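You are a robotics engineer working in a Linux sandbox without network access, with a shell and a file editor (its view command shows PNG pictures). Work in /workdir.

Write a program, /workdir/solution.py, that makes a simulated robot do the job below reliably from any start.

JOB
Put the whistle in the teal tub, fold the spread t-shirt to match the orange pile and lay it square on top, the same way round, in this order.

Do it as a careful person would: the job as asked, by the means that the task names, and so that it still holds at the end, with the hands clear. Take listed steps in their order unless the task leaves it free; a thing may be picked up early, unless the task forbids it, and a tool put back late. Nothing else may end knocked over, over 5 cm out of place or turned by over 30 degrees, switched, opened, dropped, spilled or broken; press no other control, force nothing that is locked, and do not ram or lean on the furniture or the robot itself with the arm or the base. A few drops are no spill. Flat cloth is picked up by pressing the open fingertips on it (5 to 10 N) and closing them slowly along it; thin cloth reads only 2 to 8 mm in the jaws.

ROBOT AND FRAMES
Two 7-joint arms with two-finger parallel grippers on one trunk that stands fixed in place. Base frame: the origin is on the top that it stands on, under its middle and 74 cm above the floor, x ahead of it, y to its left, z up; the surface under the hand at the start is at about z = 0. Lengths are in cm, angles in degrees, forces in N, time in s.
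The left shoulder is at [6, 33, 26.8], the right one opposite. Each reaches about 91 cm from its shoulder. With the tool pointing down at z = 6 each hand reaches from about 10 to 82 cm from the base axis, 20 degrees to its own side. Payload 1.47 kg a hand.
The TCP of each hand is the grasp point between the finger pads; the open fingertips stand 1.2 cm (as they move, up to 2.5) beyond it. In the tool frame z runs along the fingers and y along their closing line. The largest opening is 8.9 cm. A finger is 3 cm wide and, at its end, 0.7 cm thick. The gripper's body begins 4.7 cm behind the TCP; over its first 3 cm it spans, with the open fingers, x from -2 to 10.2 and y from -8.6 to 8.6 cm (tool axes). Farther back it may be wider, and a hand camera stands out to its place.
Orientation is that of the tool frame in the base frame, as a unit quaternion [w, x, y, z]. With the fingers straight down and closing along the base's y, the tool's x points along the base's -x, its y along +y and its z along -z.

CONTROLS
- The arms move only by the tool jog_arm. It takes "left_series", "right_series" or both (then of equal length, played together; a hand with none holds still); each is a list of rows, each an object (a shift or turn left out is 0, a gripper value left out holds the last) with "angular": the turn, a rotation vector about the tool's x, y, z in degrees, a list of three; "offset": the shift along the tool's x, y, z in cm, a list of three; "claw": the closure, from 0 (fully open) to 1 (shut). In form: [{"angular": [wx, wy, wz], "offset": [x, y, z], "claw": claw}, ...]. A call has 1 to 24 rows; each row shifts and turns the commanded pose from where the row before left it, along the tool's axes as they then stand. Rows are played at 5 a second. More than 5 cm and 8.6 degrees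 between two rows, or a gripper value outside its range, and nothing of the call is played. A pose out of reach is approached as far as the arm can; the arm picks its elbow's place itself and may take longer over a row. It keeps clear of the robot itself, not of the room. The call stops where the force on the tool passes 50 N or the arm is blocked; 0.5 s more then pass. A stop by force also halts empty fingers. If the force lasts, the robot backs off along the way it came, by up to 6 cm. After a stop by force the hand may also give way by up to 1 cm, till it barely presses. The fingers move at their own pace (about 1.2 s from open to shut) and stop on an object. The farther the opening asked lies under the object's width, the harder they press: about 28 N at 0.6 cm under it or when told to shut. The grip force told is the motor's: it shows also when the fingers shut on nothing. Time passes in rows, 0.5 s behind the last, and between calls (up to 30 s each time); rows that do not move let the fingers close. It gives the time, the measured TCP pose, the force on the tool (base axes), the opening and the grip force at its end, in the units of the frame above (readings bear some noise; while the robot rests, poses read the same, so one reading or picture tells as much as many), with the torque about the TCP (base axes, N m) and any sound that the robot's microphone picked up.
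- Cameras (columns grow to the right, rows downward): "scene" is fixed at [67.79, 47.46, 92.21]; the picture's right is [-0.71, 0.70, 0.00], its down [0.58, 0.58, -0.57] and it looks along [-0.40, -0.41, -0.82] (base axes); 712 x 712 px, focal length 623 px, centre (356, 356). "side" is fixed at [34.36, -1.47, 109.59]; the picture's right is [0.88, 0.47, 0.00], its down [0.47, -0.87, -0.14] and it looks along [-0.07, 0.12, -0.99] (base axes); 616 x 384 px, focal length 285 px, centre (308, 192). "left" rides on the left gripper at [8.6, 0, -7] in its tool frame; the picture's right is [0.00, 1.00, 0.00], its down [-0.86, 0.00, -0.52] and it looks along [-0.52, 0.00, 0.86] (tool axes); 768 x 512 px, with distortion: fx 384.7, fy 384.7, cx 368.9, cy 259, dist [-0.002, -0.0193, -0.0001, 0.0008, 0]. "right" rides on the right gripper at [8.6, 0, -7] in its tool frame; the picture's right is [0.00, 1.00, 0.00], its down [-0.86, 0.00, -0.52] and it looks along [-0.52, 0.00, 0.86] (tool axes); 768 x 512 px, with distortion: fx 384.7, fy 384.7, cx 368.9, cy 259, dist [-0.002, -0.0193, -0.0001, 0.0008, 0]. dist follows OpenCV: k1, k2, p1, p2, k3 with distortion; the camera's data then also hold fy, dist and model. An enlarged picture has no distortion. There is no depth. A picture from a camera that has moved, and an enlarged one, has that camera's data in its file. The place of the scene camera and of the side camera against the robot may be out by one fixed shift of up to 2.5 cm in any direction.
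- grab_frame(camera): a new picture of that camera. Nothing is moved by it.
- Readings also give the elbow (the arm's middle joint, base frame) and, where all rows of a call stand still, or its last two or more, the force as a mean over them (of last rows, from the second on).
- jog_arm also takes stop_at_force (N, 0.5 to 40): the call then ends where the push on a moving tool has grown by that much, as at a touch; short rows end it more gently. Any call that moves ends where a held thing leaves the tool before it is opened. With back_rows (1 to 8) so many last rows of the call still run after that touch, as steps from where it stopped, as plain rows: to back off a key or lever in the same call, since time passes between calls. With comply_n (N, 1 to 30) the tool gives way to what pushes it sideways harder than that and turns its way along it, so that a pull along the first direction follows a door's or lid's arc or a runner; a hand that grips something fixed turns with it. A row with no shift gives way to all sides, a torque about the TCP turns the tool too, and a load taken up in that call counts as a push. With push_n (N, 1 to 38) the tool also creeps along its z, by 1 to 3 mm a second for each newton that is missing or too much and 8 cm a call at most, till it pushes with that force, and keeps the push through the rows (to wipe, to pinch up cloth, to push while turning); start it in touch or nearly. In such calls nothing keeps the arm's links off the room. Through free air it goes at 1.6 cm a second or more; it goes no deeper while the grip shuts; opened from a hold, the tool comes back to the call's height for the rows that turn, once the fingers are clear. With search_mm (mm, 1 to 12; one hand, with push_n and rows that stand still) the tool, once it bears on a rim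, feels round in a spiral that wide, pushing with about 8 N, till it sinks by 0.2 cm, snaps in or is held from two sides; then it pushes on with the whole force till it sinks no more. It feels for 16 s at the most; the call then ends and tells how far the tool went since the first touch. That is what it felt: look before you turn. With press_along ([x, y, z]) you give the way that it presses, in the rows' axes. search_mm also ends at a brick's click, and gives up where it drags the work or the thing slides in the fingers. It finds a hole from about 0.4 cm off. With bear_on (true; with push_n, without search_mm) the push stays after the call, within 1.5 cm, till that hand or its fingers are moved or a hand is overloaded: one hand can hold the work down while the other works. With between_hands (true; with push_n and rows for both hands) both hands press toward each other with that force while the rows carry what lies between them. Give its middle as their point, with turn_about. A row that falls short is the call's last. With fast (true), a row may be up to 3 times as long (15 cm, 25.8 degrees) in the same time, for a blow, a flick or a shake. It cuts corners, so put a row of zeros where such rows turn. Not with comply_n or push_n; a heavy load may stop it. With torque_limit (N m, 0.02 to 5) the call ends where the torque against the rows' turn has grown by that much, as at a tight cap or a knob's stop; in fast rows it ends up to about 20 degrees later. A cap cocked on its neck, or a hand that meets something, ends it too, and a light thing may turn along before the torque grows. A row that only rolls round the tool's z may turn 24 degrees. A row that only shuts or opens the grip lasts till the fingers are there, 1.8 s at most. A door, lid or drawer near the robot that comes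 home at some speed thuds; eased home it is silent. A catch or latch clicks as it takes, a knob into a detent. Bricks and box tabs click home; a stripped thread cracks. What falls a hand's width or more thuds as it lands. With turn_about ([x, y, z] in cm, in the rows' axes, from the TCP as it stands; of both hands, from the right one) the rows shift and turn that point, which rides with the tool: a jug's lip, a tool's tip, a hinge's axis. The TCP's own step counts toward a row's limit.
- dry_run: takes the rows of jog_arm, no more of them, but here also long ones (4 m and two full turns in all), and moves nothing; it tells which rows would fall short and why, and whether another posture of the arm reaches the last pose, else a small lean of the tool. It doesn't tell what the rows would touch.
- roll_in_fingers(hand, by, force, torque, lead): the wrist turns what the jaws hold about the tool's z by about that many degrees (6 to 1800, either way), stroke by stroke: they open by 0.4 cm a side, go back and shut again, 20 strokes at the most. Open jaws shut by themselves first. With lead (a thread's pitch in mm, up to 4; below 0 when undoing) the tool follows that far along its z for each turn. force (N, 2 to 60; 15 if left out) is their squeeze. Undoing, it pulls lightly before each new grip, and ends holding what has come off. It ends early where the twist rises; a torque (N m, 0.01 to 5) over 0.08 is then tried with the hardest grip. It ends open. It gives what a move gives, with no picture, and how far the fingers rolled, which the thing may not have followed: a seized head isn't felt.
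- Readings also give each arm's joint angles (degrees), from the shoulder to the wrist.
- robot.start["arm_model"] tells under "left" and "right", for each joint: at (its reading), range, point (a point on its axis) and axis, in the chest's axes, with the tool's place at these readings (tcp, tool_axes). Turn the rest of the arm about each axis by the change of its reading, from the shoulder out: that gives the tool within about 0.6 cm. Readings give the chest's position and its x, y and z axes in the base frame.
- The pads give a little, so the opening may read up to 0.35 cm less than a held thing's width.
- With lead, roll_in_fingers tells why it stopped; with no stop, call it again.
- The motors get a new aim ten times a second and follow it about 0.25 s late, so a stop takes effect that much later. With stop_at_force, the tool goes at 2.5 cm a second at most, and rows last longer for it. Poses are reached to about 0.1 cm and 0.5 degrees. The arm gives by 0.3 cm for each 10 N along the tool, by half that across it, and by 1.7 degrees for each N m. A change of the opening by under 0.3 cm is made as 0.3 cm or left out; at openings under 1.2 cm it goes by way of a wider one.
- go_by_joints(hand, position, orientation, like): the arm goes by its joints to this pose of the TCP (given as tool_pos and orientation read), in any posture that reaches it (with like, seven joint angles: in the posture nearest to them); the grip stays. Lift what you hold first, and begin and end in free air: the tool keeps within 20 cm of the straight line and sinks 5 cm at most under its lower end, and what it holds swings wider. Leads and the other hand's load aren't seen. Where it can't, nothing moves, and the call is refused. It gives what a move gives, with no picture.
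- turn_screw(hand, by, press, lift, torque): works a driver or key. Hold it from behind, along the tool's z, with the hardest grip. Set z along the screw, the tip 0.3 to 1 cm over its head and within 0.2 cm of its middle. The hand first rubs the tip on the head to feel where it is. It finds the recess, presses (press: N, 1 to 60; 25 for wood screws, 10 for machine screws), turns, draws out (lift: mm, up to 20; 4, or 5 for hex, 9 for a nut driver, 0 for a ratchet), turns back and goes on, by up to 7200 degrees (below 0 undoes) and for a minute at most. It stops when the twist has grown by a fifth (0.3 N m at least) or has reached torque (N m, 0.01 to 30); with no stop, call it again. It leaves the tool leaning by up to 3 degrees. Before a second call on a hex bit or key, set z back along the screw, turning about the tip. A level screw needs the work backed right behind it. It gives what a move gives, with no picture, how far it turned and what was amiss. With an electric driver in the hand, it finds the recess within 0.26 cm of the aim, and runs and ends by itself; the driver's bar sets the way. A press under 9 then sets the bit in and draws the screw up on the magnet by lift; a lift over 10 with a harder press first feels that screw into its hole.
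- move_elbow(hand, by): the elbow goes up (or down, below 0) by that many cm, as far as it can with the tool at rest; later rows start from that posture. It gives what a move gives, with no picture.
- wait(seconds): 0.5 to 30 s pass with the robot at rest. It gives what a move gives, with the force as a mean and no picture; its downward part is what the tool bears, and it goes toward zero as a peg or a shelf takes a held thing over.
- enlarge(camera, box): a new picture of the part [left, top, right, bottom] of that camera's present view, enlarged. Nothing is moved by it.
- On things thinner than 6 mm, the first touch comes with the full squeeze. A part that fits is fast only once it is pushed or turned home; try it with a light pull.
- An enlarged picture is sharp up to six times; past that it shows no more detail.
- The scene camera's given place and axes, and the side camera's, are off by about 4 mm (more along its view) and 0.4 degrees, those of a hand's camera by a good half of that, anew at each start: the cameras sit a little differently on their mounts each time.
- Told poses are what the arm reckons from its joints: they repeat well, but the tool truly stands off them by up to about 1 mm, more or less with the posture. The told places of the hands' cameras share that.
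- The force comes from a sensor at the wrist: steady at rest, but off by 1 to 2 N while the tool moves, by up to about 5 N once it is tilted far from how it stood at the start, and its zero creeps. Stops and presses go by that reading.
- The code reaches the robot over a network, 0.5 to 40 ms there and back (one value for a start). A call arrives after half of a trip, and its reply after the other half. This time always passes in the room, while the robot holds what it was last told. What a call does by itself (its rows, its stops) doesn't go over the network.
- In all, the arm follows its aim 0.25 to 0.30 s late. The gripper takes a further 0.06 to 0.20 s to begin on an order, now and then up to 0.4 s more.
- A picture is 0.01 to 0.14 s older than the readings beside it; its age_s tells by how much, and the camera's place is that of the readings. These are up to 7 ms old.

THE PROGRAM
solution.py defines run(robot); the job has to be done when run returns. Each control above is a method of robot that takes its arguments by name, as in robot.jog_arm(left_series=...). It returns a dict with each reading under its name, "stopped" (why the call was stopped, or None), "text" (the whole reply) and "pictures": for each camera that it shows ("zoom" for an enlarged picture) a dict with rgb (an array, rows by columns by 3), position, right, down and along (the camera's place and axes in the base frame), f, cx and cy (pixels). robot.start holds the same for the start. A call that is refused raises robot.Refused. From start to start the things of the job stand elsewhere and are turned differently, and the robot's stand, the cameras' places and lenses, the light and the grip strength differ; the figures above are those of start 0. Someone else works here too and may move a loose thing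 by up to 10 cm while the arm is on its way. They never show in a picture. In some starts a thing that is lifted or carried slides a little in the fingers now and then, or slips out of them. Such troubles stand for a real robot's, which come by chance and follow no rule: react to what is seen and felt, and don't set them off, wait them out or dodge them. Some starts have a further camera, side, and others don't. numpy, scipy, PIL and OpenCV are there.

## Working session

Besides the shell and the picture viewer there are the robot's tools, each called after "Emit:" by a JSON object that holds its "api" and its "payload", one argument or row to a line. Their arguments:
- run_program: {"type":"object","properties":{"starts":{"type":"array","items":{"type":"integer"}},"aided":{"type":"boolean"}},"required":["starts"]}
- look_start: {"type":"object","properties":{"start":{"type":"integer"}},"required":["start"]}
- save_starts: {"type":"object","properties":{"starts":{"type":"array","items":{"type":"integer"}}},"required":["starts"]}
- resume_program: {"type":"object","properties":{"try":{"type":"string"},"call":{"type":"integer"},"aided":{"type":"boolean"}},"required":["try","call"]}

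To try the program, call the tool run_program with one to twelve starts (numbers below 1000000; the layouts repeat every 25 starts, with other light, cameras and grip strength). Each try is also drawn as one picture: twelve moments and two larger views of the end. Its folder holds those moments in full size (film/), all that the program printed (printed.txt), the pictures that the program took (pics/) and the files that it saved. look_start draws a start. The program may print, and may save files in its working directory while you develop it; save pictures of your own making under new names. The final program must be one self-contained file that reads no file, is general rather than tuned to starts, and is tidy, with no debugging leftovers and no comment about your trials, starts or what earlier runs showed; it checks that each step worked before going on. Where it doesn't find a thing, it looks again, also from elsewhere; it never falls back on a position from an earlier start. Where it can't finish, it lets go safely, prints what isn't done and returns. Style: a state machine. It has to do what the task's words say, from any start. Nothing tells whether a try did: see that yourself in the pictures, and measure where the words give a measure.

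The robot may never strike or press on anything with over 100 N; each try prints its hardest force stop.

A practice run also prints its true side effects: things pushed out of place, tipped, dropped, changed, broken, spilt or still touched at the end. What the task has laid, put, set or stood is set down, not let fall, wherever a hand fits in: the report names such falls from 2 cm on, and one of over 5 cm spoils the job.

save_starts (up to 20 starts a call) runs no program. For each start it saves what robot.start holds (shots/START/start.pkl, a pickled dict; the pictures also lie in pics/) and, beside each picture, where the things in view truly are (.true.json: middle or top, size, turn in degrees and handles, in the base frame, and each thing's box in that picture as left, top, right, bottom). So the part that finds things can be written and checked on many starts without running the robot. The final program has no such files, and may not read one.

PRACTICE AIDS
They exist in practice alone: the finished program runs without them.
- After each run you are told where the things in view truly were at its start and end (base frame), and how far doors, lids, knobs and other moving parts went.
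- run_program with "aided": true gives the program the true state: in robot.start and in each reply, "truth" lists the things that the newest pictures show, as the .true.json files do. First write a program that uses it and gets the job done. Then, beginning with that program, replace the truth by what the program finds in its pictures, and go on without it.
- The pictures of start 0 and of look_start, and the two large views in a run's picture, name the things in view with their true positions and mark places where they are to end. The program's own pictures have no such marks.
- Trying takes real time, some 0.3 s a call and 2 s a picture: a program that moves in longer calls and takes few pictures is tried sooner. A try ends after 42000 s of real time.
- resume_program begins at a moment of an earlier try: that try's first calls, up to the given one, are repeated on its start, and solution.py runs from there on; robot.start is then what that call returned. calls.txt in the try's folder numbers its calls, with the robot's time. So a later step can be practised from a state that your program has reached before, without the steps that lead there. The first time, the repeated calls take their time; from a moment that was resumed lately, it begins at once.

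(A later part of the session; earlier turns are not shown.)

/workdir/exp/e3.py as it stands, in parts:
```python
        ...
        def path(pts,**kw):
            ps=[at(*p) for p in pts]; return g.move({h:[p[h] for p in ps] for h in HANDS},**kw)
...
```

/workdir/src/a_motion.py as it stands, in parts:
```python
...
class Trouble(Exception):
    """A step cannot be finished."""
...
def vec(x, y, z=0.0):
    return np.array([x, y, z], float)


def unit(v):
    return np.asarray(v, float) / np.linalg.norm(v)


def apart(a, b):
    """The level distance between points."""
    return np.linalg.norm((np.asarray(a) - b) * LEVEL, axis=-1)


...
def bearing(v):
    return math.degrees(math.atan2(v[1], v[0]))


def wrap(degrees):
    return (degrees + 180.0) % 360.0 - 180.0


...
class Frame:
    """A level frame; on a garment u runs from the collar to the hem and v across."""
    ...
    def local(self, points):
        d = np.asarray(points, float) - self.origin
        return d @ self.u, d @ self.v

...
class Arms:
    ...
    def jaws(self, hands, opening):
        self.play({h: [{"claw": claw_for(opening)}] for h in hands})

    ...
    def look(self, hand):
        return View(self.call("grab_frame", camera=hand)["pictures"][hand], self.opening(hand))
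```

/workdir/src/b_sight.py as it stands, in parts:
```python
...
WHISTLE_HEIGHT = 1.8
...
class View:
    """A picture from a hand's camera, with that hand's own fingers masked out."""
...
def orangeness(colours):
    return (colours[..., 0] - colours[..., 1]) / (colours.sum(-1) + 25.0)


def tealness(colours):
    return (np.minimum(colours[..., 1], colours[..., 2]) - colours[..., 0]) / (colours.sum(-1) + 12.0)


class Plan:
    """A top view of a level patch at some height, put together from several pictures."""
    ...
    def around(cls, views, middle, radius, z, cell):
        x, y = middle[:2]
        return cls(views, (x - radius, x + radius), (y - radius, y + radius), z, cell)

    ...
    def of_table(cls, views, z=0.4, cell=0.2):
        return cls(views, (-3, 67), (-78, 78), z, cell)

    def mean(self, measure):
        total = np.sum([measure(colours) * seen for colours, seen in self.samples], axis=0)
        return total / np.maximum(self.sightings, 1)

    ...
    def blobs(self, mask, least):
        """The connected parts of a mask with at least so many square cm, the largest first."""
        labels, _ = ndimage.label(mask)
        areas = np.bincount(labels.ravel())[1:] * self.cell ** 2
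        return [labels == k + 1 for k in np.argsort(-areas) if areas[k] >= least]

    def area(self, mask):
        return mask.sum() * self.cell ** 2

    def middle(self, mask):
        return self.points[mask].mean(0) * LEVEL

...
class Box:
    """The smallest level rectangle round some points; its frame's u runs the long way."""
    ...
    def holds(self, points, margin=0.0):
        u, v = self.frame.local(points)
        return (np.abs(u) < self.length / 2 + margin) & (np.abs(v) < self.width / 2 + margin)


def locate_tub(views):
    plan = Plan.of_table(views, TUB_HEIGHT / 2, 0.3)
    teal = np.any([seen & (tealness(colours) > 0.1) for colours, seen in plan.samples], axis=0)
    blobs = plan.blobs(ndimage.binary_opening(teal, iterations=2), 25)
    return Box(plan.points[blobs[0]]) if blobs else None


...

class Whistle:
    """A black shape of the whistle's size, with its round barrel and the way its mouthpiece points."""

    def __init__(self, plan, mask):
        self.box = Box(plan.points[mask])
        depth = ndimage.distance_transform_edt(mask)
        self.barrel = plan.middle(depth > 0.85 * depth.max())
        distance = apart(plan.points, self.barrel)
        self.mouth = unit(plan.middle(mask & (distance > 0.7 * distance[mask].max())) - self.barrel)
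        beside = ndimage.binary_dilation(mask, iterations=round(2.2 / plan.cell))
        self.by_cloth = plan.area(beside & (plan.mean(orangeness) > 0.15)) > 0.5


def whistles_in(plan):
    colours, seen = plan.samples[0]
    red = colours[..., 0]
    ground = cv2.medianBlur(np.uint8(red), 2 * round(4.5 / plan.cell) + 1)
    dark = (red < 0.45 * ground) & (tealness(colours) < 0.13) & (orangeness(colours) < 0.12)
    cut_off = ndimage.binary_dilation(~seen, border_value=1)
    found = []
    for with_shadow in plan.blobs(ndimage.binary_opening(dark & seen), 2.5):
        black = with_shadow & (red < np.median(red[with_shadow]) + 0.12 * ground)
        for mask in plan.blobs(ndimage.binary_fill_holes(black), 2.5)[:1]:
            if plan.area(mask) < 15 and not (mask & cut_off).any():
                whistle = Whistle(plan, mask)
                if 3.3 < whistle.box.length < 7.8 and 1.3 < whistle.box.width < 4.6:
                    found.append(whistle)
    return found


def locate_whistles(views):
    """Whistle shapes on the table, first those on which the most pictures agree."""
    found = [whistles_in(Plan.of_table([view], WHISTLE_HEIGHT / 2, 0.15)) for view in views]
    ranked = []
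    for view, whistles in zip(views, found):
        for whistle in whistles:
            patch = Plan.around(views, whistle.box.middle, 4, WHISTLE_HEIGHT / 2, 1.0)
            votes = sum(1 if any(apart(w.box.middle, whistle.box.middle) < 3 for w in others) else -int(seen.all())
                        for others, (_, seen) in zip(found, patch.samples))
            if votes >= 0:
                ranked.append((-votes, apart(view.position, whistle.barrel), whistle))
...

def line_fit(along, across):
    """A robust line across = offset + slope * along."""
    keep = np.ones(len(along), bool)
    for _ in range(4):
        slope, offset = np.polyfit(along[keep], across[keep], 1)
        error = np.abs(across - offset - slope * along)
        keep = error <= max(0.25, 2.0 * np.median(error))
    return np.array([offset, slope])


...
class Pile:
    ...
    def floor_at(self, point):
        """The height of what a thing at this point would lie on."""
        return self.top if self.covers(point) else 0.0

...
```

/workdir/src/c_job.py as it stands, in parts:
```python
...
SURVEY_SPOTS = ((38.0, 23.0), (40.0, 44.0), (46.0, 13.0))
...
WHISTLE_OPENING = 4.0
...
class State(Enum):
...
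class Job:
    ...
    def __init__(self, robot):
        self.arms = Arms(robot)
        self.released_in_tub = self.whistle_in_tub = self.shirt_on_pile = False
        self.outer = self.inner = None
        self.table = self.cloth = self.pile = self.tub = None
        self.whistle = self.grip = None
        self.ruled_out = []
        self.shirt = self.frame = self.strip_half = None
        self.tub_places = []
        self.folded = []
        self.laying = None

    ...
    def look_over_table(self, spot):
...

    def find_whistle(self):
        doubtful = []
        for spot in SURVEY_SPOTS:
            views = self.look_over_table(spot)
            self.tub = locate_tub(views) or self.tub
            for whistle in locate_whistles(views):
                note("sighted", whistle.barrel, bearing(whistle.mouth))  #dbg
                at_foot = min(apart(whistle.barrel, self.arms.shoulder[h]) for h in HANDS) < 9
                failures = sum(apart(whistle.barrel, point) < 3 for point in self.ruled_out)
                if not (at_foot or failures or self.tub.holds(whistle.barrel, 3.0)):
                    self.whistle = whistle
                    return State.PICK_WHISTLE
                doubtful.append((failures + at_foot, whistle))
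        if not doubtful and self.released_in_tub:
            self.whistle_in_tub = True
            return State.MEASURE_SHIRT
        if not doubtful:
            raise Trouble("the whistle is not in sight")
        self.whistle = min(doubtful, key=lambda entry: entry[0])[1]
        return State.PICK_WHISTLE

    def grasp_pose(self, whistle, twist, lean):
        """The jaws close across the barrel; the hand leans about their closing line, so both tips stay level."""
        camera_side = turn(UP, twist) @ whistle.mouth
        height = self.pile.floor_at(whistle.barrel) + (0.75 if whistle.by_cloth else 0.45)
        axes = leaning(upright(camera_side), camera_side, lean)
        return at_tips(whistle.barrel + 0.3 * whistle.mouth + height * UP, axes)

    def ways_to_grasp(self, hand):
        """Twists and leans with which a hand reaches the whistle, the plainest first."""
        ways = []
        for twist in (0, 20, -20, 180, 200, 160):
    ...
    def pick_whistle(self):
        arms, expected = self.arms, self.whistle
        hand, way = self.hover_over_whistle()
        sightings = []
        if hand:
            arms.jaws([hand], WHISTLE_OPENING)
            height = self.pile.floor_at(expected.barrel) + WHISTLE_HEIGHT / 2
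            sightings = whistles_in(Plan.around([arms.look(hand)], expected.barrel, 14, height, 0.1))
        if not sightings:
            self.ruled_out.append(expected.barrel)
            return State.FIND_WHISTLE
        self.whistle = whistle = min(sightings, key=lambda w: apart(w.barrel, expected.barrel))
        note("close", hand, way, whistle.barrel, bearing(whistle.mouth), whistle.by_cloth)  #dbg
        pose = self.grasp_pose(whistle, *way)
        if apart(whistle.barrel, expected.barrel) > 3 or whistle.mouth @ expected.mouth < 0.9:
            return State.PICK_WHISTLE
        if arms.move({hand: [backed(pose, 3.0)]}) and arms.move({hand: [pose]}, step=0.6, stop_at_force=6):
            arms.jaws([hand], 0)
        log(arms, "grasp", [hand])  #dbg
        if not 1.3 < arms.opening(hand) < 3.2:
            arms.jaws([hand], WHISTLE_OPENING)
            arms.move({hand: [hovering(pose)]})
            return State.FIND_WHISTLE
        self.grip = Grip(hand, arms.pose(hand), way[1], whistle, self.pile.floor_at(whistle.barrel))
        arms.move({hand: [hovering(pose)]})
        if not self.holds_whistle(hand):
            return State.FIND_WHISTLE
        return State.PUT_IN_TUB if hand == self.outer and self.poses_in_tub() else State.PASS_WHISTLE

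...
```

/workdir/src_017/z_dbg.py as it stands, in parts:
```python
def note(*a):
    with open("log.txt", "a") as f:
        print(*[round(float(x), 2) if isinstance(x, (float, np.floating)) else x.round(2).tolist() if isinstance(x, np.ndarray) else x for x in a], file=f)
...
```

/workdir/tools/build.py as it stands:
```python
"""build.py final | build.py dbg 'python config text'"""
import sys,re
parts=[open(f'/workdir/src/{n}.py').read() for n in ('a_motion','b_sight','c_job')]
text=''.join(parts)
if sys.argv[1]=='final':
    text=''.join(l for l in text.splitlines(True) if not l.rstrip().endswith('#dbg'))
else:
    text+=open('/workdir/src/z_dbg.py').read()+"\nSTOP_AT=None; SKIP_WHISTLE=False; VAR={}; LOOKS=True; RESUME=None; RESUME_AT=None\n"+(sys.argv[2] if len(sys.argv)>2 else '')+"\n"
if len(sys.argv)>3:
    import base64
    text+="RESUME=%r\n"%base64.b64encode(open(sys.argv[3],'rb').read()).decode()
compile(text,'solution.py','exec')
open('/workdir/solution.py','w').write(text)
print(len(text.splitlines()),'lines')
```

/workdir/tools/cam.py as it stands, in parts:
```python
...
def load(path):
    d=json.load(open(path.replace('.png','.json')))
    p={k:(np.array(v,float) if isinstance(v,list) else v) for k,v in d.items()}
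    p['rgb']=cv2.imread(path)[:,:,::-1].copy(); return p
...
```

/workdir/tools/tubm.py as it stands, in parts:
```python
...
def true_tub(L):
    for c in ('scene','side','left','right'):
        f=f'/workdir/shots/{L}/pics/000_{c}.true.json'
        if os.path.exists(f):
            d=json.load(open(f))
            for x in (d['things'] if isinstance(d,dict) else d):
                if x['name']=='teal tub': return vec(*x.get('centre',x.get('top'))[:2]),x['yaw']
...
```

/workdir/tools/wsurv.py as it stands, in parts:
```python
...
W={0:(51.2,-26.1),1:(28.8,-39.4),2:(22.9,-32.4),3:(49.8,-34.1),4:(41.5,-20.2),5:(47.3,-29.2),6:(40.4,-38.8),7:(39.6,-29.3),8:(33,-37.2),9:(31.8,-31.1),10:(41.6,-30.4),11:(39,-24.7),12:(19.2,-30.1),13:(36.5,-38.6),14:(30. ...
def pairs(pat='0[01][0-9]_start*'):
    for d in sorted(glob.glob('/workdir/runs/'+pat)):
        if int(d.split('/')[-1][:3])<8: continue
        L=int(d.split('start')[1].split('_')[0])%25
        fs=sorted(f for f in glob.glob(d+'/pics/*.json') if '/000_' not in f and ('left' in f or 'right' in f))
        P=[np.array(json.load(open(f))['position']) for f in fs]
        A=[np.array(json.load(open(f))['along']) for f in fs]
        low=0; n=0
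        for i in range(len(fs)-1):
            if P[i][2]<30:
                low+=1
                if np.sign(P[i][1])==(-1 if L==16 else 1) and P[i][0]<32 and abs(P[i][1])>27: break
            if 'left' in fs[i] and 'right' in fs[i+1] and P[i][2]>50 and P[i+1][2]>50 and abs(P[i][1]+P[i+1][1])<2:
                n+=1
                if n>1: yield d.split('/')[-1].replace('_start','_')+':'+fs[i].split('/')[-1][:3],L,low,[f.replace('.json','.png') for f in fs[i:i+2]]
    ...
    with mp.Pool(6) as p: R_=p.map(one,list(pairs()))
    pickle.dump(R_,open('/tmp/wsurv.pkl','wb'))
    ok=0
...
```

View /workdir/view/a.png

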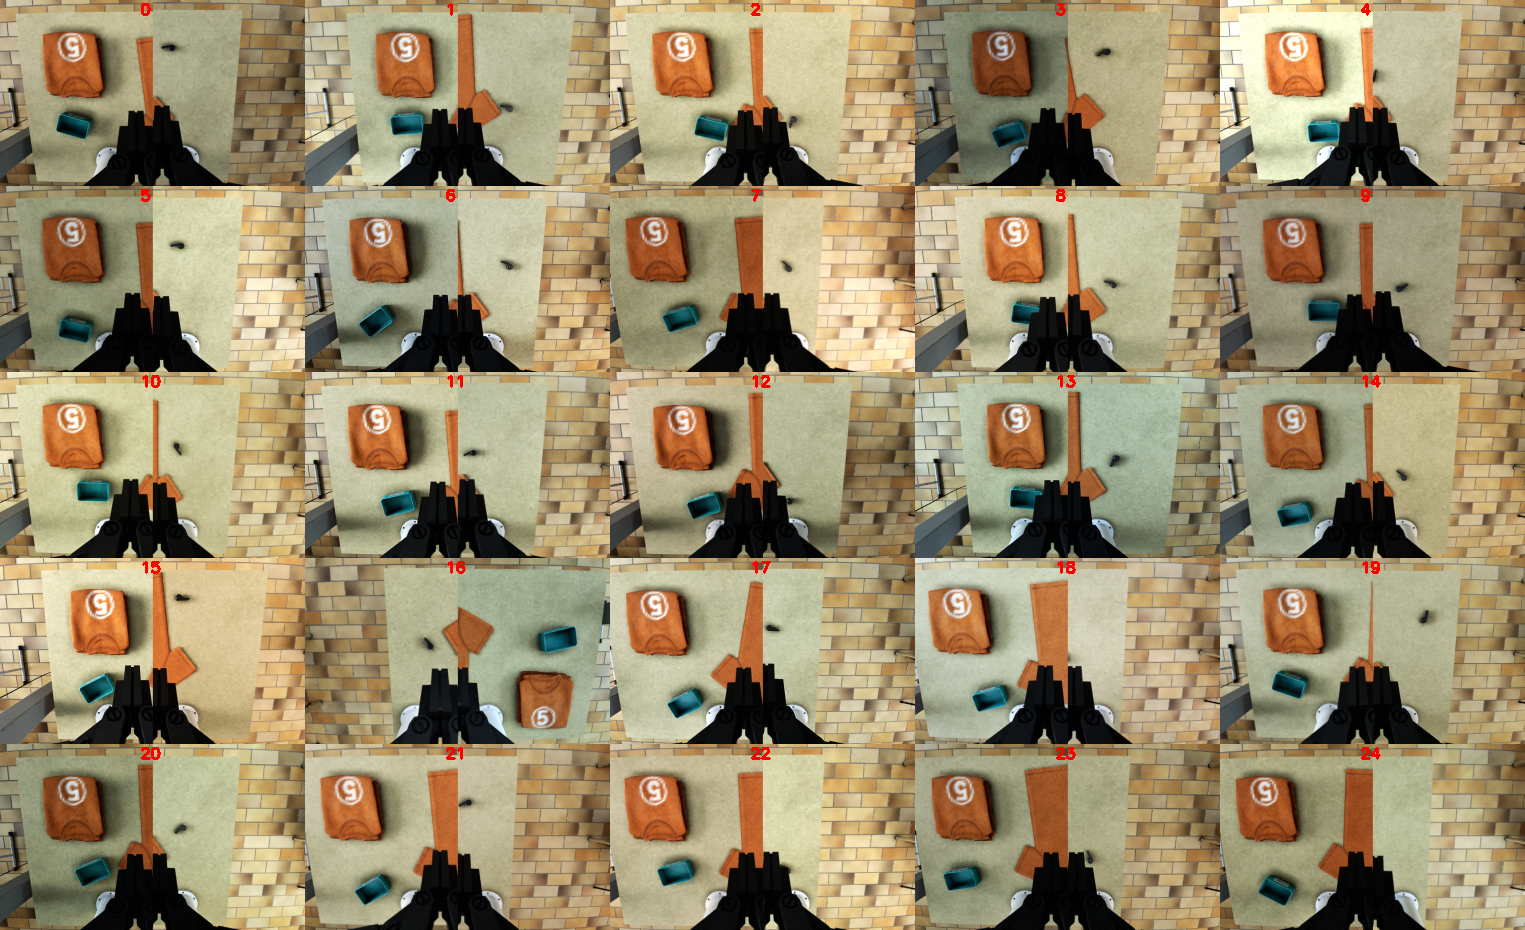

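```bash
cd /workdir && cat > tools/wpatch.py <<'E'
import sys
sys.argv=sys.argv[:1]
exec(open('/workdir/tools/wsurv.py').read())
R_=pickle.load(open('/tmp/wsurv.pkl','rb'))
T=[];F=[];M=[]
for name,L,low,fs,ranked,per in R_:
    if low>2 and not name.startswith(('015_513','015_515')): continue
    if name.startswith('009') and low: continue
    good=lambda p: (math.dist(p,W[L])<3 if not low else math.dist(p,W[L])<11 or (28<p[0]<44 and abs(p[1])<25)) and low<=2
    tr=[p for ps in per for p in ps if good(p)]
    if name.startswith('018_606:037'): tr=[[31.9,20.3]]
    for f,ps in zip(fs,per):
        v=View(load(f),0.0)
        def patch(p):
            c,s=Plan.around([v],vec(*p),6,0.9,0.15).samples[0]; return c[:80,:80],s[:80,:80]
        for p in ps: (T if good(p) else F).append((name,f,p,*patch(p)))
        if tr and not any(good(p) for p in ps):
            c,s=patch(tr[0])
            if s[25:55,25:55].all(): M.append((name,f,tr[0],c,s))
pickle.dump((T,F,M),open('/tmp/wpatch.pkl','wb')); print(len(T),len(F),len(M))
def sheet(A,n):
    A=[np.uint8(a[3]*a[4][...,None])[:,:,::-1] for a in A[::max(1,math.ceil(len(A)/n))]]; A+=[np.zeros((80,80,3),'u1')]*(-len(A)%19)
    return np.vstack([np.hstack(A[i:i+19]) for i in range(0,len(A),19)]+[np.full((6,1520,3),255,'u1')])
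cv2.imwrite('/workdir/view/a.png',np.vstack([sheet(T,76),sheet(F,76),sheet(M,38)]))
E
python3 tools/wpatch.py
```

```text
171 110 5
```

View /workdir/view/a.png

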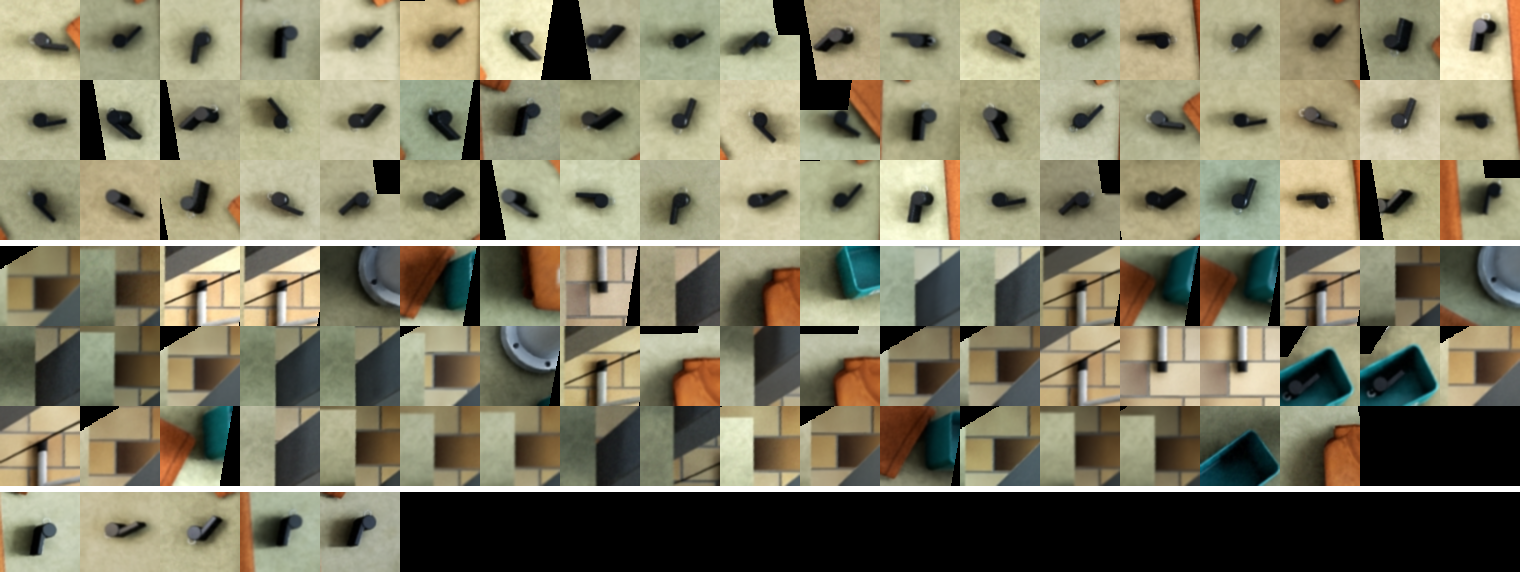

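```bash
cd /workdir && cat > tools/wclose.py <<'E'
"""close looks at the whistle (first pick, unmoved): patches + truth"""
import sys
sys.argv=sys.argv[:1]
exec(open('/workdir/tools/wsurv.py').read())
def true_w(L):
    for c in ('scene','side','left','right'):
        f=f'/workdir/shots/{L}/pics/000_{c}.true.json'
        if os.path.exists(f):
            d=json.load(open(f))
            for x in (d['things'] if isinstance(d,dict) else d):
                if x['name']=='whistle': return vec(*x['centre'][:2]),x['yaw']+180
def closes():
    for d in sorted(glob.glob('/workdir/runs/0[0-9][0-9]_start*')):
        if int(d.split('/')[-1][:3])<8: continue
        L=int(d.split('start')[1].split('_')[0])%25; c,yaw=true_w(L)
        for f in sorted(glob.glob(d+'/pics/*.json')):
            if '/000_' in f or not('left' in f or 'right' in f): continue
            j=json.load(open(f))
            if j['position'][2]<30:
                if apart(j['position'],c)<25: yield d.split('/')[-1].replace('_start','_'),f.replace('.json','.png'),c,yaw
                break
if __name__=='t' and not globals().get('LIB'):
    A=[]
    for n,f,c,yaw in closes():
        v=View(load(f),4.0); col,s=Plan.around([v],c,4.5,0.9,0.1).samples[0]; col=col[:90,:90]
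        g=col.sum(-1); A.append((np.percentile(g[g<0.6*np.median(g)],60)/np.median(g) if (g<0.6*np.median(g)).any() else 0,n,col))
    A.sort(key=lambda a:-a[0]); print(len(A))
    T=[]
    for _,n,col in A[:24]:
        im=cv2.resize(np.uint8(col)[:,:,::-1],(180,180)); cv2.putText(im,n,(2,12),0,.4,(0,0,255),1)
        ground=np.median(col.reshape(-1,3),0); r=col/ground; f=r[...,0]-2*(r[...,2]-r[...,0])
        T.append(np.vstack([im,cv2.resize(np.uint8(np.clip(f,0,1)*255),(180,180))[...,None].repeat(3,2)]))
    cv2.imwrite('/workdir/view/a.png',np.vstack([np.hstack(T[i:i+8]) for i in (0,8,16)]))
E
python3 tools/wclose.py
```

```text
76
```

View /workdir/view/a.png

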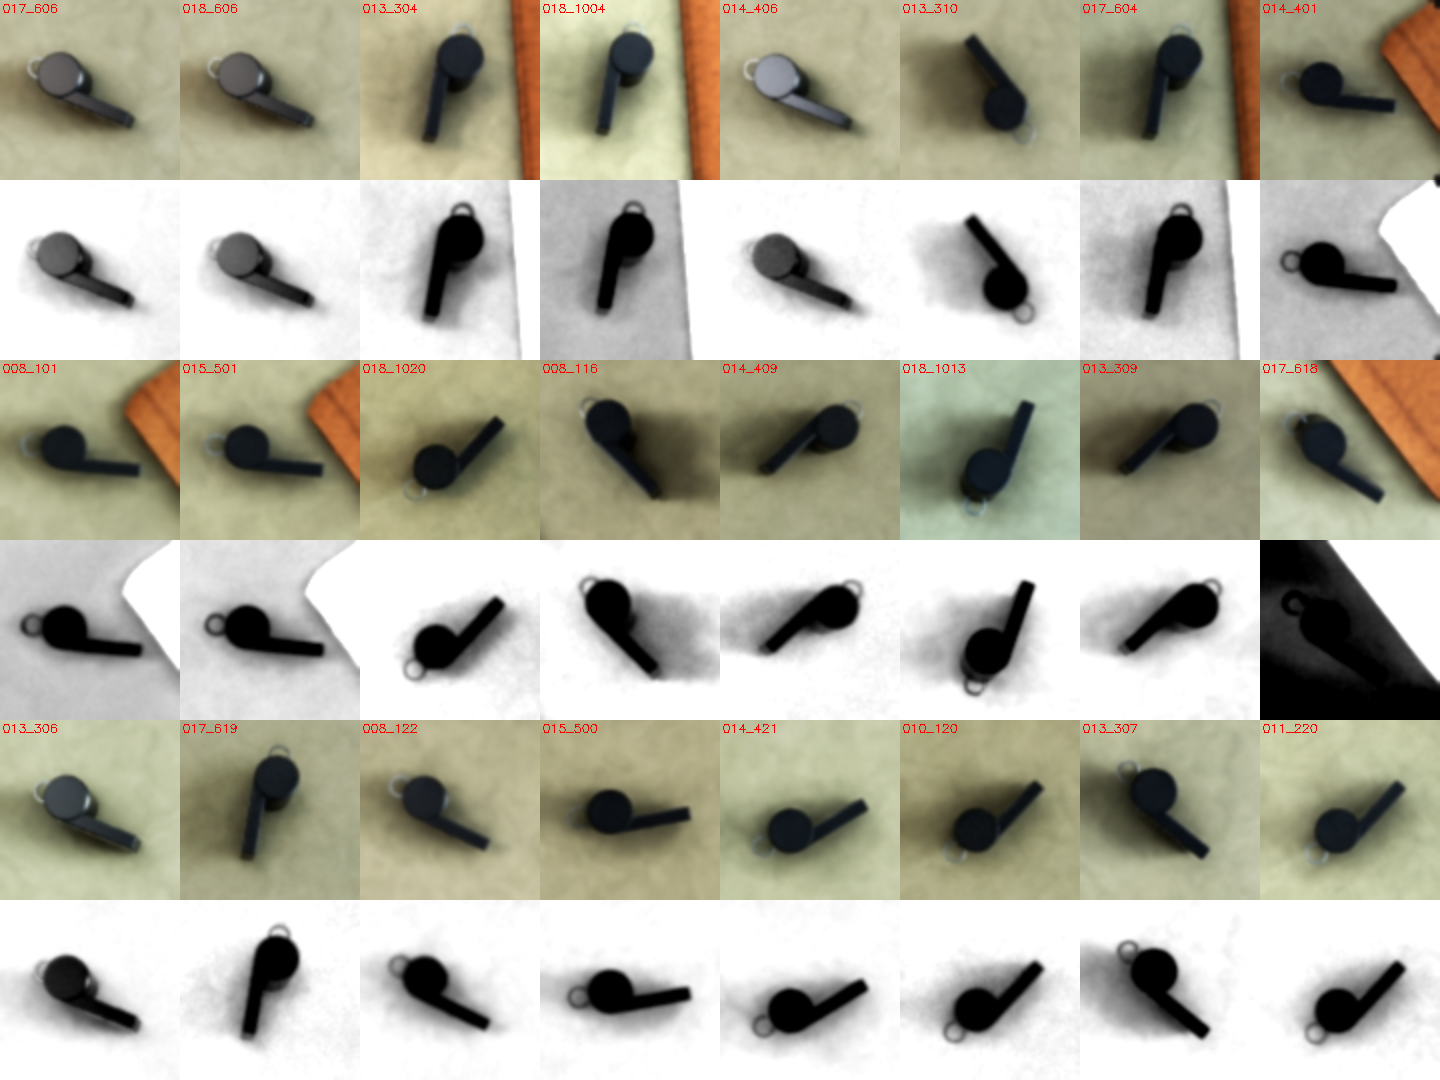

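```bash
cd /workdir && cat > /tmp/newdet.py <<'E'
FEAT=[]
def whistles_in(plan):
    """Shapes that are darker and bluer than the table, which its shadows are not, and stand out all round."""
    colours, seen = plan.samples[0]
    plain = seen & (tealness(colours) < 0.13) & (orangeness(colours) < 0.12)
    if not plain.any():
        return []
    red, _, blue = np.moveaxis(colours, -1, 0)
    warmth = np.median((red / (blue + 1))[plain])
    ground = cv2.medianBlur(np.uint8(red), 2 * round(4.5 / plan.cell) + 1)
    shade = np.clip((3 * red - 2 * warmth * blue) / (ground + 1.0), 0, 1)
    cut_off = ndimage.binary_dilation(~seen, border_value=1)
    found = []
    for dark in plan.blobs(ndimage.binary_opening(plain & (shade < 0.55)), 2.5):
        black = dark & (shade < np.percentile(shade[dark], PCT) + ADD)
        for mask in plan.blobs(ndimage.binary_fill_holes(black), 2.5)[:1]:
            if plan.area(mask) < 15 and not (mask & cut_off).any():
                whistle = Whistle(plan, mask)
                d = ndimage.distance_transform_edt(~mask) * plan.cell
                ring = seen & (0.4 < d) & (d < 1.2)
                wide = seen & (1.2 < d) & (d < 3.5)
                whistle.feat=[np.median(shade[mask]), *np.percentile(shade[ring],[5,15,50]), np.median(red[mask]/(ground[mask]+1.)), *np.percentile((red/(ground+1.))[ring],[15]), whistle.box.length, whistle.box.width, plan.area(mask), np.percentile(shade[wide],10)]
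                if 3.3 < whistle.box.length < 7.8 and 1.3 < whistle.box.width < 4.6:
                    found.append(whistle)
    return found
PCT,ADD=60,0.2
E
cat > tools/wdet.py <<'E'
import sys
LIB=1
exec(open('/workdir/tools/wclose.py').read())
if os.path.exists('/tmp/newdet.py'): exec(open('/tmp/newdet.py').read())
import multiprocessing as mp, __main__
R_=pickle.load(open('/tmp/wsurv.pkl','rb'))
def sv(c):
    name,L,low,fs=c[:4]; out=[]
    good=lambda p: (math.dist(p,W[L])<3 if not low else (math.dist(p,W[L])<11 and L!=16) or (29<p[0]<44 and abs(p[1])<24)) and low<=2
    for f in fs:
        for w in whistles_in(Plan.of_table([View(load(f),0.0)],0.9,0.15)): out.append((name,bool(good(w.barrel[:2])),w.barrel[:2],getattr(w,'feat',[])))
    return name,out
def cl(c):
    n,f,m,yaw=c; v=View(load(f),4.0); ws=whistles_in(Plan.around([v],m,14,0.9,0.1))
    if not ws: return n,None
    F=Frame(m,yaw); w=min(ws,key=lambda w:apart(w.barrel,m)); return n,[*F.local(w.barrel),wrap(bearing(w.mouth)-yaw),len(ws),*getattr(w,'feat',[])]
for f in (sv,cl): setattr(__main__,f.__name__,f); f.__module__='__main__'
np.set_printoptions(linewidth=200,suppress=True,precision=2)
with mp.Pool(2) as p:
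    C=p.map(cl,list(closes())); E=np.array([e for n,e in C if e is not None and abs(e[0]+1.35)<2 and abs(e[1])<2])
    print('close none',[n for n,e in C if e is None],'far',[(n,np.round(e[:3],1)) for n,e in C if e is not None and not(abs(e[0]+1.35)<2 and abs(e[1])<2)])
    print('mean',E.mean(0),'\nmin ',E.min(0),'\nmax ',E.max(0))
    S=p.map(sv,[r for r in R_ if (r[2]<=2 and not(r[0].startswith('009') and r[2])) or r[0].startswith('015_513')])
pickle.dump(S,open('/tmp/wdet.pkl','wb'))
print('missed',[n for n,o in S if not any(x[1] for x in o)])
for g in (True,False):
    A=np.array([x[3] for n,o in S for x in o if x[1]==g]); print(g,len(A))
    if A.size: print(np.percentile(A,[0,5,50,95,100],axis=0))
E
time python3 tools/wdet.py
```

```text
close none [] far []
mean [ -1.3   -0.08 -12.85   1.     0.02   0.64   0.75   0.92   0.14   0.64   5.37   2.18   7.27   0.95] 
min  [ -1.79  -0.49 -14.25   1.     0.     0.55   0.59   0.82   0.06   0.45   4.9    2.     5.73   0.72] 
max  [-0.58  0.36 -6.5   1.    0.34  0.84  0.96  1.    0.54  0.77  6.17  3.11 11.48  1.  ]
missed ['015_513:064', '015_513:084', '015_513:103', '017_606:037', '018_1031:037', '018_606:037', '018_606:058']
True 174
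[[ 0.    0.47  0.55  0.69  0.08  0.45  4.5   1.93  4.97  0.6 ]
 [ 0.    0.56  0.63  0.8   0.12  0.53  4.77  1.97  6.52  0.79]
 [ 0.08  0.67  0.75  0.89  0.2   0.68  5.36  2.37  8.78  0.93]
 [ 0.26  0.8   0.87  1.    0.38  0.77  6.18  3.4  12.05  1.  ]
 [ 0.48  1.    1.    1.    1.45  0.95  6.44  3.96 13.5   1.  ]]
False 140
[[ 0.    0.    0.    0.    0.1   0.01  3.34  1.34  2.52  0.  ]
 [ 0.21  0.    0.    0.7   0.24  0.06  3.61  1.44  2.81  0.  ]
 [ 0.43  0.79  1.    1.    1.17  0.92  5.94  3.31  5.85  0.77]
 [ 0.51  1.    1.    1.    1.41  0.95  6.79  3.92 10.17  0.92]
 [ 0.54  1.    1.    1.    1.49  0.96  7.65  4.35 14.04  1.  ]]
real	1m11.394s
user	2m7.134s
sys	0m11.231s
```

```bash
cd /workdir && sed -i 's/ndimage.binary_opening(plain \& (shade < 0.55))/ndimage.binary_opening(plain \& (shade < 0.55) \& (red < 0.75 * ground))/' /tmp/newdet.py && cat > /tmp/d.py <<'E'
import sys
LIB=1
exec(open('/workdir/tools/wclose.py').read()); exec(open('/tmp/newdet.py').read())
T=[]
for f in ('017_start606/pics/037_left','017_start606/pics/038_right','018_start1031/pics/037_left','018_start1031/pics/038_right','018_start606/pics/037_left','018_start606/pics/038_right','018_start606/pics/058_left'):
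    plan=Plan.of_table([View(load('/workdir/runs/'+f+'.png'),0.0)],0.9,0.15)
    colours, seen = plan.samples[0]
    plain = seen & (tealness(colours) < 0.13) & (orangeness(colours) < 0.12)
    red, _, blue = np.moveaxis(colours, -1, 0)
    warmth = np.median((red / (blue + 1))[plain])
    ground = cv2.medianBlur(np.uint8(red), 2 * round(4.5 / plan.cell) + 1)
    shade = np.clip((3 * red - 2 * warmth * blue) / (ground + 1.0), 0, 1)
    i,j=int((32.5+3)/.15),int((20+78)/.15); sl=np.s_[i-40:i+40,j-40:j+40]
    print(warmth,[ (w.barrel.round(1),np.round(w.feat,2)) for w in whistles_in(plan) if apart(w.barrel,vec(32,20))<5])
    g=lambda a:np.uint8(a[sl]*255)[...,None].repeat(3,2)
    T.append(cv2.resize(np.vstack([np.uint8(colours[sl])[...,::-1],g(shade),g(plain&(shade<.55))]),None,fx=2.5,fy=2.5,interpolation=0))
cv2.imwrite('/workdir/view/a.png',np.hstack(T))
E
python3 /tmp/d.py
```

```text
1.1290617 []
1.2246809 [(array([31.8, 19.6,  0. ]), array([1.000e-02, 5.200e-01, 5.800e-01, 7.200e-01, 2.300e-01, 4.600e-01,
       6.110e+00, 3.160e+00, 1.447e+01, 7.500e-01]))]
1.2392704 []
1.1615692 []
1.1256834 []
1.2216853 []
1.1262379 []
```

View /workdir/view/a.png

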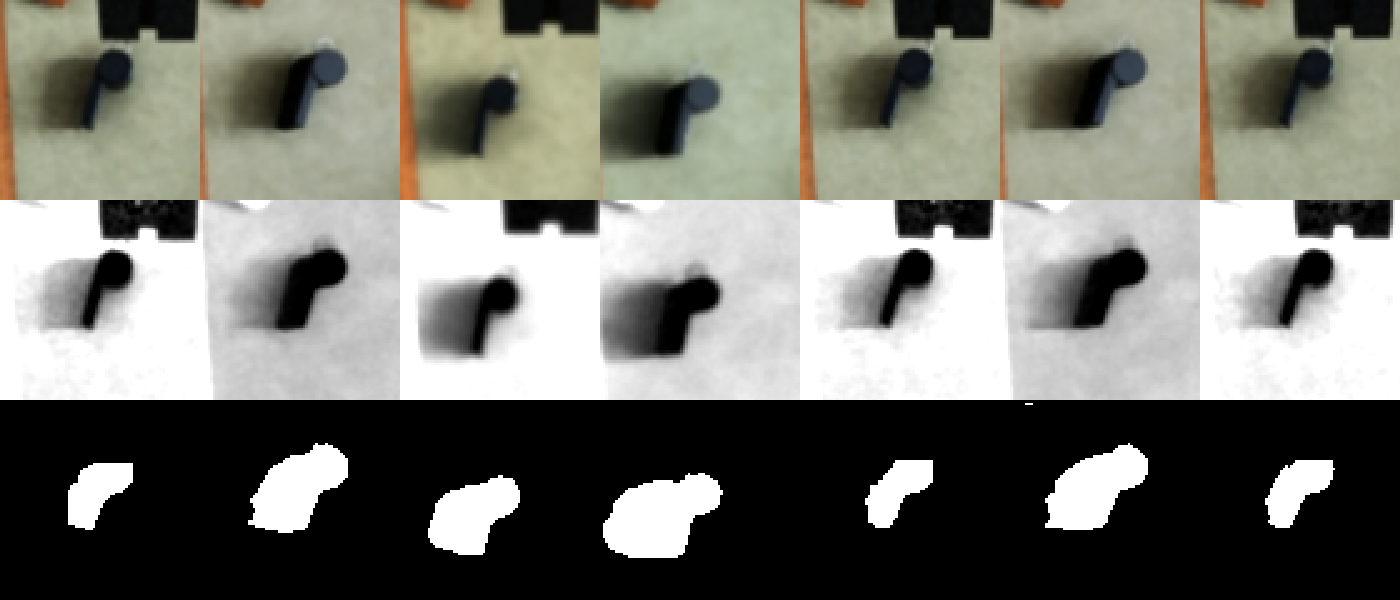

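```bash
cd /workdir && cat > /tmp/newdet.py <<'E'
def whistles_in(plan):
    """Shapes that are darker and bluer than the table, which its shadows are not, and stand out all round."""
    colours, seen = plan.samples[0]
    plain = seen & (tealness(colours) < 0.13) & (orangeness(colours) < 0.12)
    if not plain.any():
        return []
    red, _, blue = np.moveaxis(colours, -1, 0)
    warmth = np.median((red / (blue + 1))[plain])
    ground = cv2.medianBlur(np.uint8(red), 2 * round(4.5 / plan.cell) + 1)
    shade = np.clip((3 * red - 2 * warmth * blue) / (ground + 1.0), 0, 1)
    cut_off = ndimage.binary_dilation(~seen, border_value=1)
    found = []
    for dark in plan.blobs(ndimage.binary_opening(plain & (shade < 0.6) & (red < 0.75 * ground)), 4.0):
        for level in (0.2, 0.3, 0.4, 0.5, 0.6):
            masks = plan.blobs(ndimage.binary_fill_holes(dark & (shade < level)), 4.0)
            if not masks: continue
            mask = masks[0]
            if plan.area(mask) > 17 or (mask & cut_off).any(): break
            whistle = Whistle(plan, mask)
            rad = ndimage.distance_transform_edt(mask).max() * plan.cell
            if rad > 0.85 and 4.2 < whistle.box.length < 7.5:
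                d = ndimage.distance_transform_edt(~mask) * plan.cell
                ring = seen & (0.4 < d) & (d < 1.2)
                wide = seen & (1.2 < d) & (d < 3.5)
                whistle.feat=[level, *np.percentile(shade[ring],[5,15,50])-level, np.median(red[mask]/(ground[mask]+1.)), rad, whistle.box.length, whistle.box.width, plan.area(mask), np.percentile(shade[wide],10)]
                found.append(whistle)
                break
    return found
E
time python3 tools/wdet.py; python3 - <<'E'
import pickle,numpy as np
np.set_printoptions(linewidth=200,suppress=True,precision=2)
S=pickle.load(open('/tmp/wdet.pkl','rb'))
for n,o in S:
    for x in o:
        if not x[1] and x[3][2]>-0.02: print(n,x[2].round(),np.array(x[3]))
print()
for x in sorted([x for n,o in S for x in o if x[1]],key=lambda x:x[3][2])[:5]: print(x[0],x[2].round(),np.array(x[3]))
E
```

```text
close none [] far []
mean [ -1.27  -0.07 -12.89   1.     0.21   0.37   0.5    0.69   0.13   1.05   5.13   2.1    6.31   0.94] 
min  [ -1.78  -0.51 -14.17   1.     0.2   -0.3    0.23   0.35   0.06   0.89   4.8    1.9    5.44   0.68] 
max  [-0.11  0.36  1.08  1.    0.6   0.51  0.67  0.8   0.42  1.13  6.01  2.31  7.39  1.  ]
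missed ['015_513:064', '015_513:084', '015_513:103']
True 175
[[ 0.2   0.01  0.12  0.4   0.05  0.87  4.3   1.65  4.12  0.6 ]
 [ 0.2   0.16  0.27  0.52  0.09  0.9   4.46  1.74  4.8   0.73]
 [ 0.2   0.35  0.44  0.62  0.15  1.01  4.8   2.    6.14  0.92]
 [ 0.3   0.48  0.56  0.74  0.32  1.21  5.85  2.98 10.38  1.  ]
 [ 0.5   0.53  0.62  0.8   0.42  1.34  6.15  3.42 12.04  1.  ]]
False 39
[[ 0.2  -0.6  -0.6  -0.2   0.15  0.87  4.25  1.76  4.16  0.  ]
 [ 0.2  -0.3  -0.25  0.02  0.2   0.87  4.39  1.99  5.46  0.  ]
 [ 0.3  -0.11 -0.07  0.12  0.58  0.96  6.08  2.95  8.26  0.17]
 [ 0.6   0.09  0.14  0.59  0.66  1.27  7.33  3.68 11.12  0.72]
 [ 0.6   0.1   0.2   0.6   0.67  1.34  7.5   3.7  12.6   0.87]]
008_119:031 [37. 72.] [ 0.4  -0.02  0.09  0.38  0.33  0.9   7.33  2.99  6.08  0.61]
009_1:013 [20. 58.] [0.4  0.05 0.14 0.59 0.48 1.08 4.29 2.91 6.55 0.55]
010_109:013 [36. 72.] [ 0.4  -0.01  0.1   0.45  0.25  0.87  4.4   1.98  4.16  0.58]
011_220:013 [10. 68.] [ 0.2  -0.04 -0.02  0.12  0.66  1.34  5.46  3.12  9.54  0.16]
011_220:013 [36. 72.] [ 0.4  -0.01  0.09  0.46  0.32  0.87  5.42  2.14  4.54  0.58]
014_406:013 [36. 71.] [0.2  0.01 0.06 0.4  0.18 0.91 6.12 3.09 5.56 0.41]
015_508:013 [20. 58.] [0.4  0.09 0.12 0.6  0.43 1.28 4.25 3.51 8.73 0.48]
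017_614:013 [10. 69.] [ 0.2  -0.05 -0.01  0.08  0.65  1.09  5.24  3.    8.48  0.15]
018_1015:013 [20. 58.] [0.5  0.09 0.14 0.5  0.47 1.08 4.65 2.4  6.46 0.66]
018_1015:037 [36. 68.] [0.3  0.03 0.09 0.47 0.23 0.9  7.11 2.7  6.1  0.51]
018_1015:037 [20. 58.] [0.5  0.09 0.15 0.5  0.47 1.06 4.65 2.46 6.52 0.71]
018_1031:013 [36. 33.] [0.6  0.01 0.11 0.25 0.34 0.87 7.5  3.31 9.29 0.87]
018_606:042 [24. 67.] [0.4  0.1  0.2  0.59 0.39 0.9  6.45 2.1  7.15 0.72]

018_1031:037 [33. 18.] [ 0.2   0.07  0.12  0.56  0.14  1.21  5.69  3.08 12.04  0.69]
018_1031:037 [32. 20.] [0.2  0.09 0.14 0.63 0.1  0.96 4.63 1.98 5.8  0.6 ]
013_306:037 [33. 20.] [ 0.2   0.15  0.2   0.57  0.17  1.06  5.55  2.87 10.48  0.71]
013_307:013 [ 39. -31.] [0.2  0.18 0.23 0.45 0.11 1.06 4.88 2.02 6.25 0.64]
018_606:037 [31. 20.] [ 0.2   0.15  0.23  0.53  0.16  1.05  5.74  2.65 10.78  0.72]
real	1m53.045s
user	3m26.591s
sys	0m12.869s
```

```bash
cd /workdir && rm /tmp/newdet.py && python3 - <<'E'
p='src/b_sight.py'; s=open(p).read()
a=s.index('class Whistle:'); b=s.index('def line_fit')
s=s[:a]+'''class Whistle:
    """A dark shape taken for the whistle: its round barrel, the way its mouthpiece points and its contrast."""

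    def __init__(self, plan, mask, contrast):
        self.box = Box(plan.points[mask])
        depth = ndimage.distance_transform_edt(mask) * plan.cell
        self.barrel = plan.middle(depth > 0.85 * depth.max())
        distance = apart(plan.points, self.barrel)
        self.mouth = unit(plan.middle(mask & (distance > 0.7 * distance[mask].max())) - self.barrel)
        self.whole = depth.max() > 0.85 and 4.2 < self.box.length < 7.5
        outside = ndimage.distance_transform_edt(~mask) * plan.cell
        self.contrast = np.percentile(contrast[(0.4 < outside) & (outside < 1.2)], 15)
        self.by_cloth = plan.area((outside < 2.0) & (plan.mean(orangeness) > 0.15)) > 0.5


def whistles_in(plan):
    """Whistle shapes that stand out all round. They are darker and bluer than the table; its shadows are not bluer."""
    colours, seen = plan.samples[0]
    teal = tealness(colours) > 0.13
    plain = seen & ~teal & (orangeness(colours) < 0.12)
    if not plain.any():
        return []
    red, blue = colours[..., 0], colours[..., 2]
    warmth = np.median((red / (blue + 1))[plain])
    ground = cv2.medianBlur(np.uint8(red), 2 * round(4.5 / plan.cell) + 1)
    shade = np.where(teal, 1.0, np.clip((3 * red - 2 * warmth * blue) / (ground + 1.0), 0, 1))
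    cut_off = ndimage.binary_dilation(~seen, border_value=1)

    def darkest_whistle(dark):
        for level in (0.2, 0.3, 0.4, 0.5, 0.6):
            for mask in plan.blobs(ndimage.binary_fill_holes(dark & (shade < level)), 4.0)[:1]:
                if plan.area(mask) > 17 or (mask & cut_off).any():
                    return None
                whistle = Whistle(plan, mask, shade - level)
                if whistle.whole:
                    return whistle
        return None
    blobs = plan.blobs(ndimage.binary_opening(plain & (shade < 0.6) & (red < 0.75 * ground)), 4.0)
    return [whistle for whistle in map(darkest_whistle, blobs) if whistle and whistle.contrast > 0.08]


'''+s[b:]
open(p,'w').write(s)
p='src/c_job.py'; s=open(p).read()
a=s.index('    def find_whistle(self):'); b=s.index('    def grasp_pose')
s=s[:a]+'''    def find_whistle(self):
        """Looks till two pictures from different places agree, as they do not for things off the table."""
        sightings = []

        def doubt(whistle):
            alone = sum(apart(other.box.middle, whistle.box.middle) < 2.5 for other in sightings) < 2
            failures = sum(apart(whistle.barrel, point) < 3 for point in self.ruled_out)
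            return 2 * alone + failures + self.tub.holds(whistle.barrel)
        for spot in SURVEY_SPOTS:
            views = self.look_over_table(spot)
            self.tub = locate_tub(views) or self.tub
            sightings += [w for view in views for w in whistles_in(Plan.of_table([view], WHISTLE_HEIGHT / 2, 0.15))]
            note("sighted", [(w.barrel[:2].round(1).tolist(), round(bearing(w.mouth)), round(float(w.contrast), 2)) for w in sightings])  #dbg
            likely = [w for w in sightings if doubt(w) < 2 or w.contrast > 0.3]
            self.whistle = min(likely, key=lambda w: (doubt(w), w.box.width), default=None)
            if self.whistle and not doubt(self.whistle):
                return State.PICK_WHISTLE
        if self.released_in_tub and (not self.whistle or self.tub.holds(self.whistle.barrel)):
            self.whistle_in_tub = True
            return State.MEASURE_SHIRT
        if not self.whistle:
            raise Trouble("the whistle is not in sight")
        return State.PICK_WHISTLE

    def whistle_below(self, hand, near):
        """The whistle that a hand's camera shows near a point, or None."""
        height = self.pile.floor_at(near) + WHISTLE_HEIGHT / 2
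        sightings = whistles_in(Plan.around([self.arms.look(hand)], near, 14, height, 0.1))
        return min(sightings, key=lambda whistle: apart(whistle.barrel, near), default=None)

'''+s[b:]
old=s[s.index('        sightings = []\n        if hand:'):s.index('        note("close"')]
s=s.replace(old,'''        if hand:
            arms.jaws([hand], WHISTLE_OPENING)
        self.whistle = whistle = self.whistle_below(hand, expected.barrel) if hand else None
        if not whistle:
            self.ruled_out.append(expected.barrel)
            return State.FIND_WHISTLE
''')
s=s.replace('''                self.ruled_out = []
                return State.FIND_WHISTLE
''','''                self.whistle, self.ruled_out = self.whistle_below(hand, spot), []
                return State.PICK_WHISTLE if self.whistle else State.FIND_WHISTLE
''')
open(p,'w').write(s)
s=open('tools/wdet.py').read()
s=s.replace("getattr(w,'feat',[])","[w.contrast,w.box.length,w.box.width]")
open('tools/wdet.py','w').write(s)
E
python3 tools/build.py dbg 'STOP_AT="MEASURE_SHIRT"' && python3 tools/wdet.py; python3 - <<'E'
import pickle,numpy as np
S=pickle.load(open('/tmp/wdet.pkl','rb'))
print([(n,x[2].round().tolist(),round(float(x[3][0]),2)) for n,o in S for x in o if not x[1]])
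E
```

```text
1358 lines
close none [] far []
mean [ -1.27  -0.07 -12.89   1.     0.5    5.13   2.1 ] 
min  [ -1.78  -0.51 -14.17   1.     0.23   4.8    1.9 ] 
max  [-0.11  0.36  1.08  1.    0.67  6.01  2.31]
missed ['015_513:064', '015_513:084', '015_513:103']
True 175
[[0.12 4.3  1.65]
 [0.27 4.46 1.74]
 [0.44 4.8  2.  ]
 [0.56 5.85 2.98]
 [0.62 6.15 3.42]]
False 12
[[0.09 4.25 1.98]
 [0.09 4.27 1.99]
 [0.13 4.98 2.45]
 [0.47 7.4  3.4 ]
 [0.8  7.5  3.51]]
[('008_119:031', [37.0, 72.0], 0.09), ('009_1:013', [20.0, 58.0], 0.14), ('010_109:013', [36.0, 72.0], 0.1), ('010_117:013', [9.0, 50.0], 0.8), ('011_220:013', [36.0, 72.0], 0.09), ('013_309:013', [23.0, 28.0], 0.15), ('015_508:013', [20.0, 58.0], 0.12), ('018_1015:013', [20.0, 58.0], 0.14), ('018_1015:037', [36.0, 68.0], 0.09), ('018_1015:037', [20.0, 58.0], 0.15), ('018_1031:013', [36.0, 33.0], 0.11), ('018_606:042', [24.0, 67.0], 0.2)]
```

```bash
cd /workdir && python3 - <<'E'
p='src/c_job.py'; s=open(p).read()
s=s.replace("return 2 * alone + failures + self.tub.holds(whistle.barrel)","return 2 * (alone or self.tub.holds(whistle.barrel)) + failures")
s=s.replace("if doubt(w) < 2 or w.contrast > 0.3]","if doubt(w) < 2 or (w.contrast > 0.3 and not self.released_in_tub)]")
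s=s.replace('''        if self.released_in_tub and (not self.whistle or self.tub.holds(self.whistle.barrel)):
            self.whistle_in_tub = True
            return State.MEASURE_SHIRT
        if not self.whistle:
            raise Trouble("the whistle is not in sight")
        return State.PICK_WHISTLE
''','''        if self.whistle:
            return State.PICK_WHISTLE
        if not self.released_in_tub:
            raise Trouble("the whistle is not in sight")
        self.whistle_in_tub = True
        return State.MEASURE_SHIRT
''')
open(p,'w').write(s)
E
python3 tools/build.py dbg 'STOP_AT="MEASURE_SHIRT"'
```

```text
1358 lines
```

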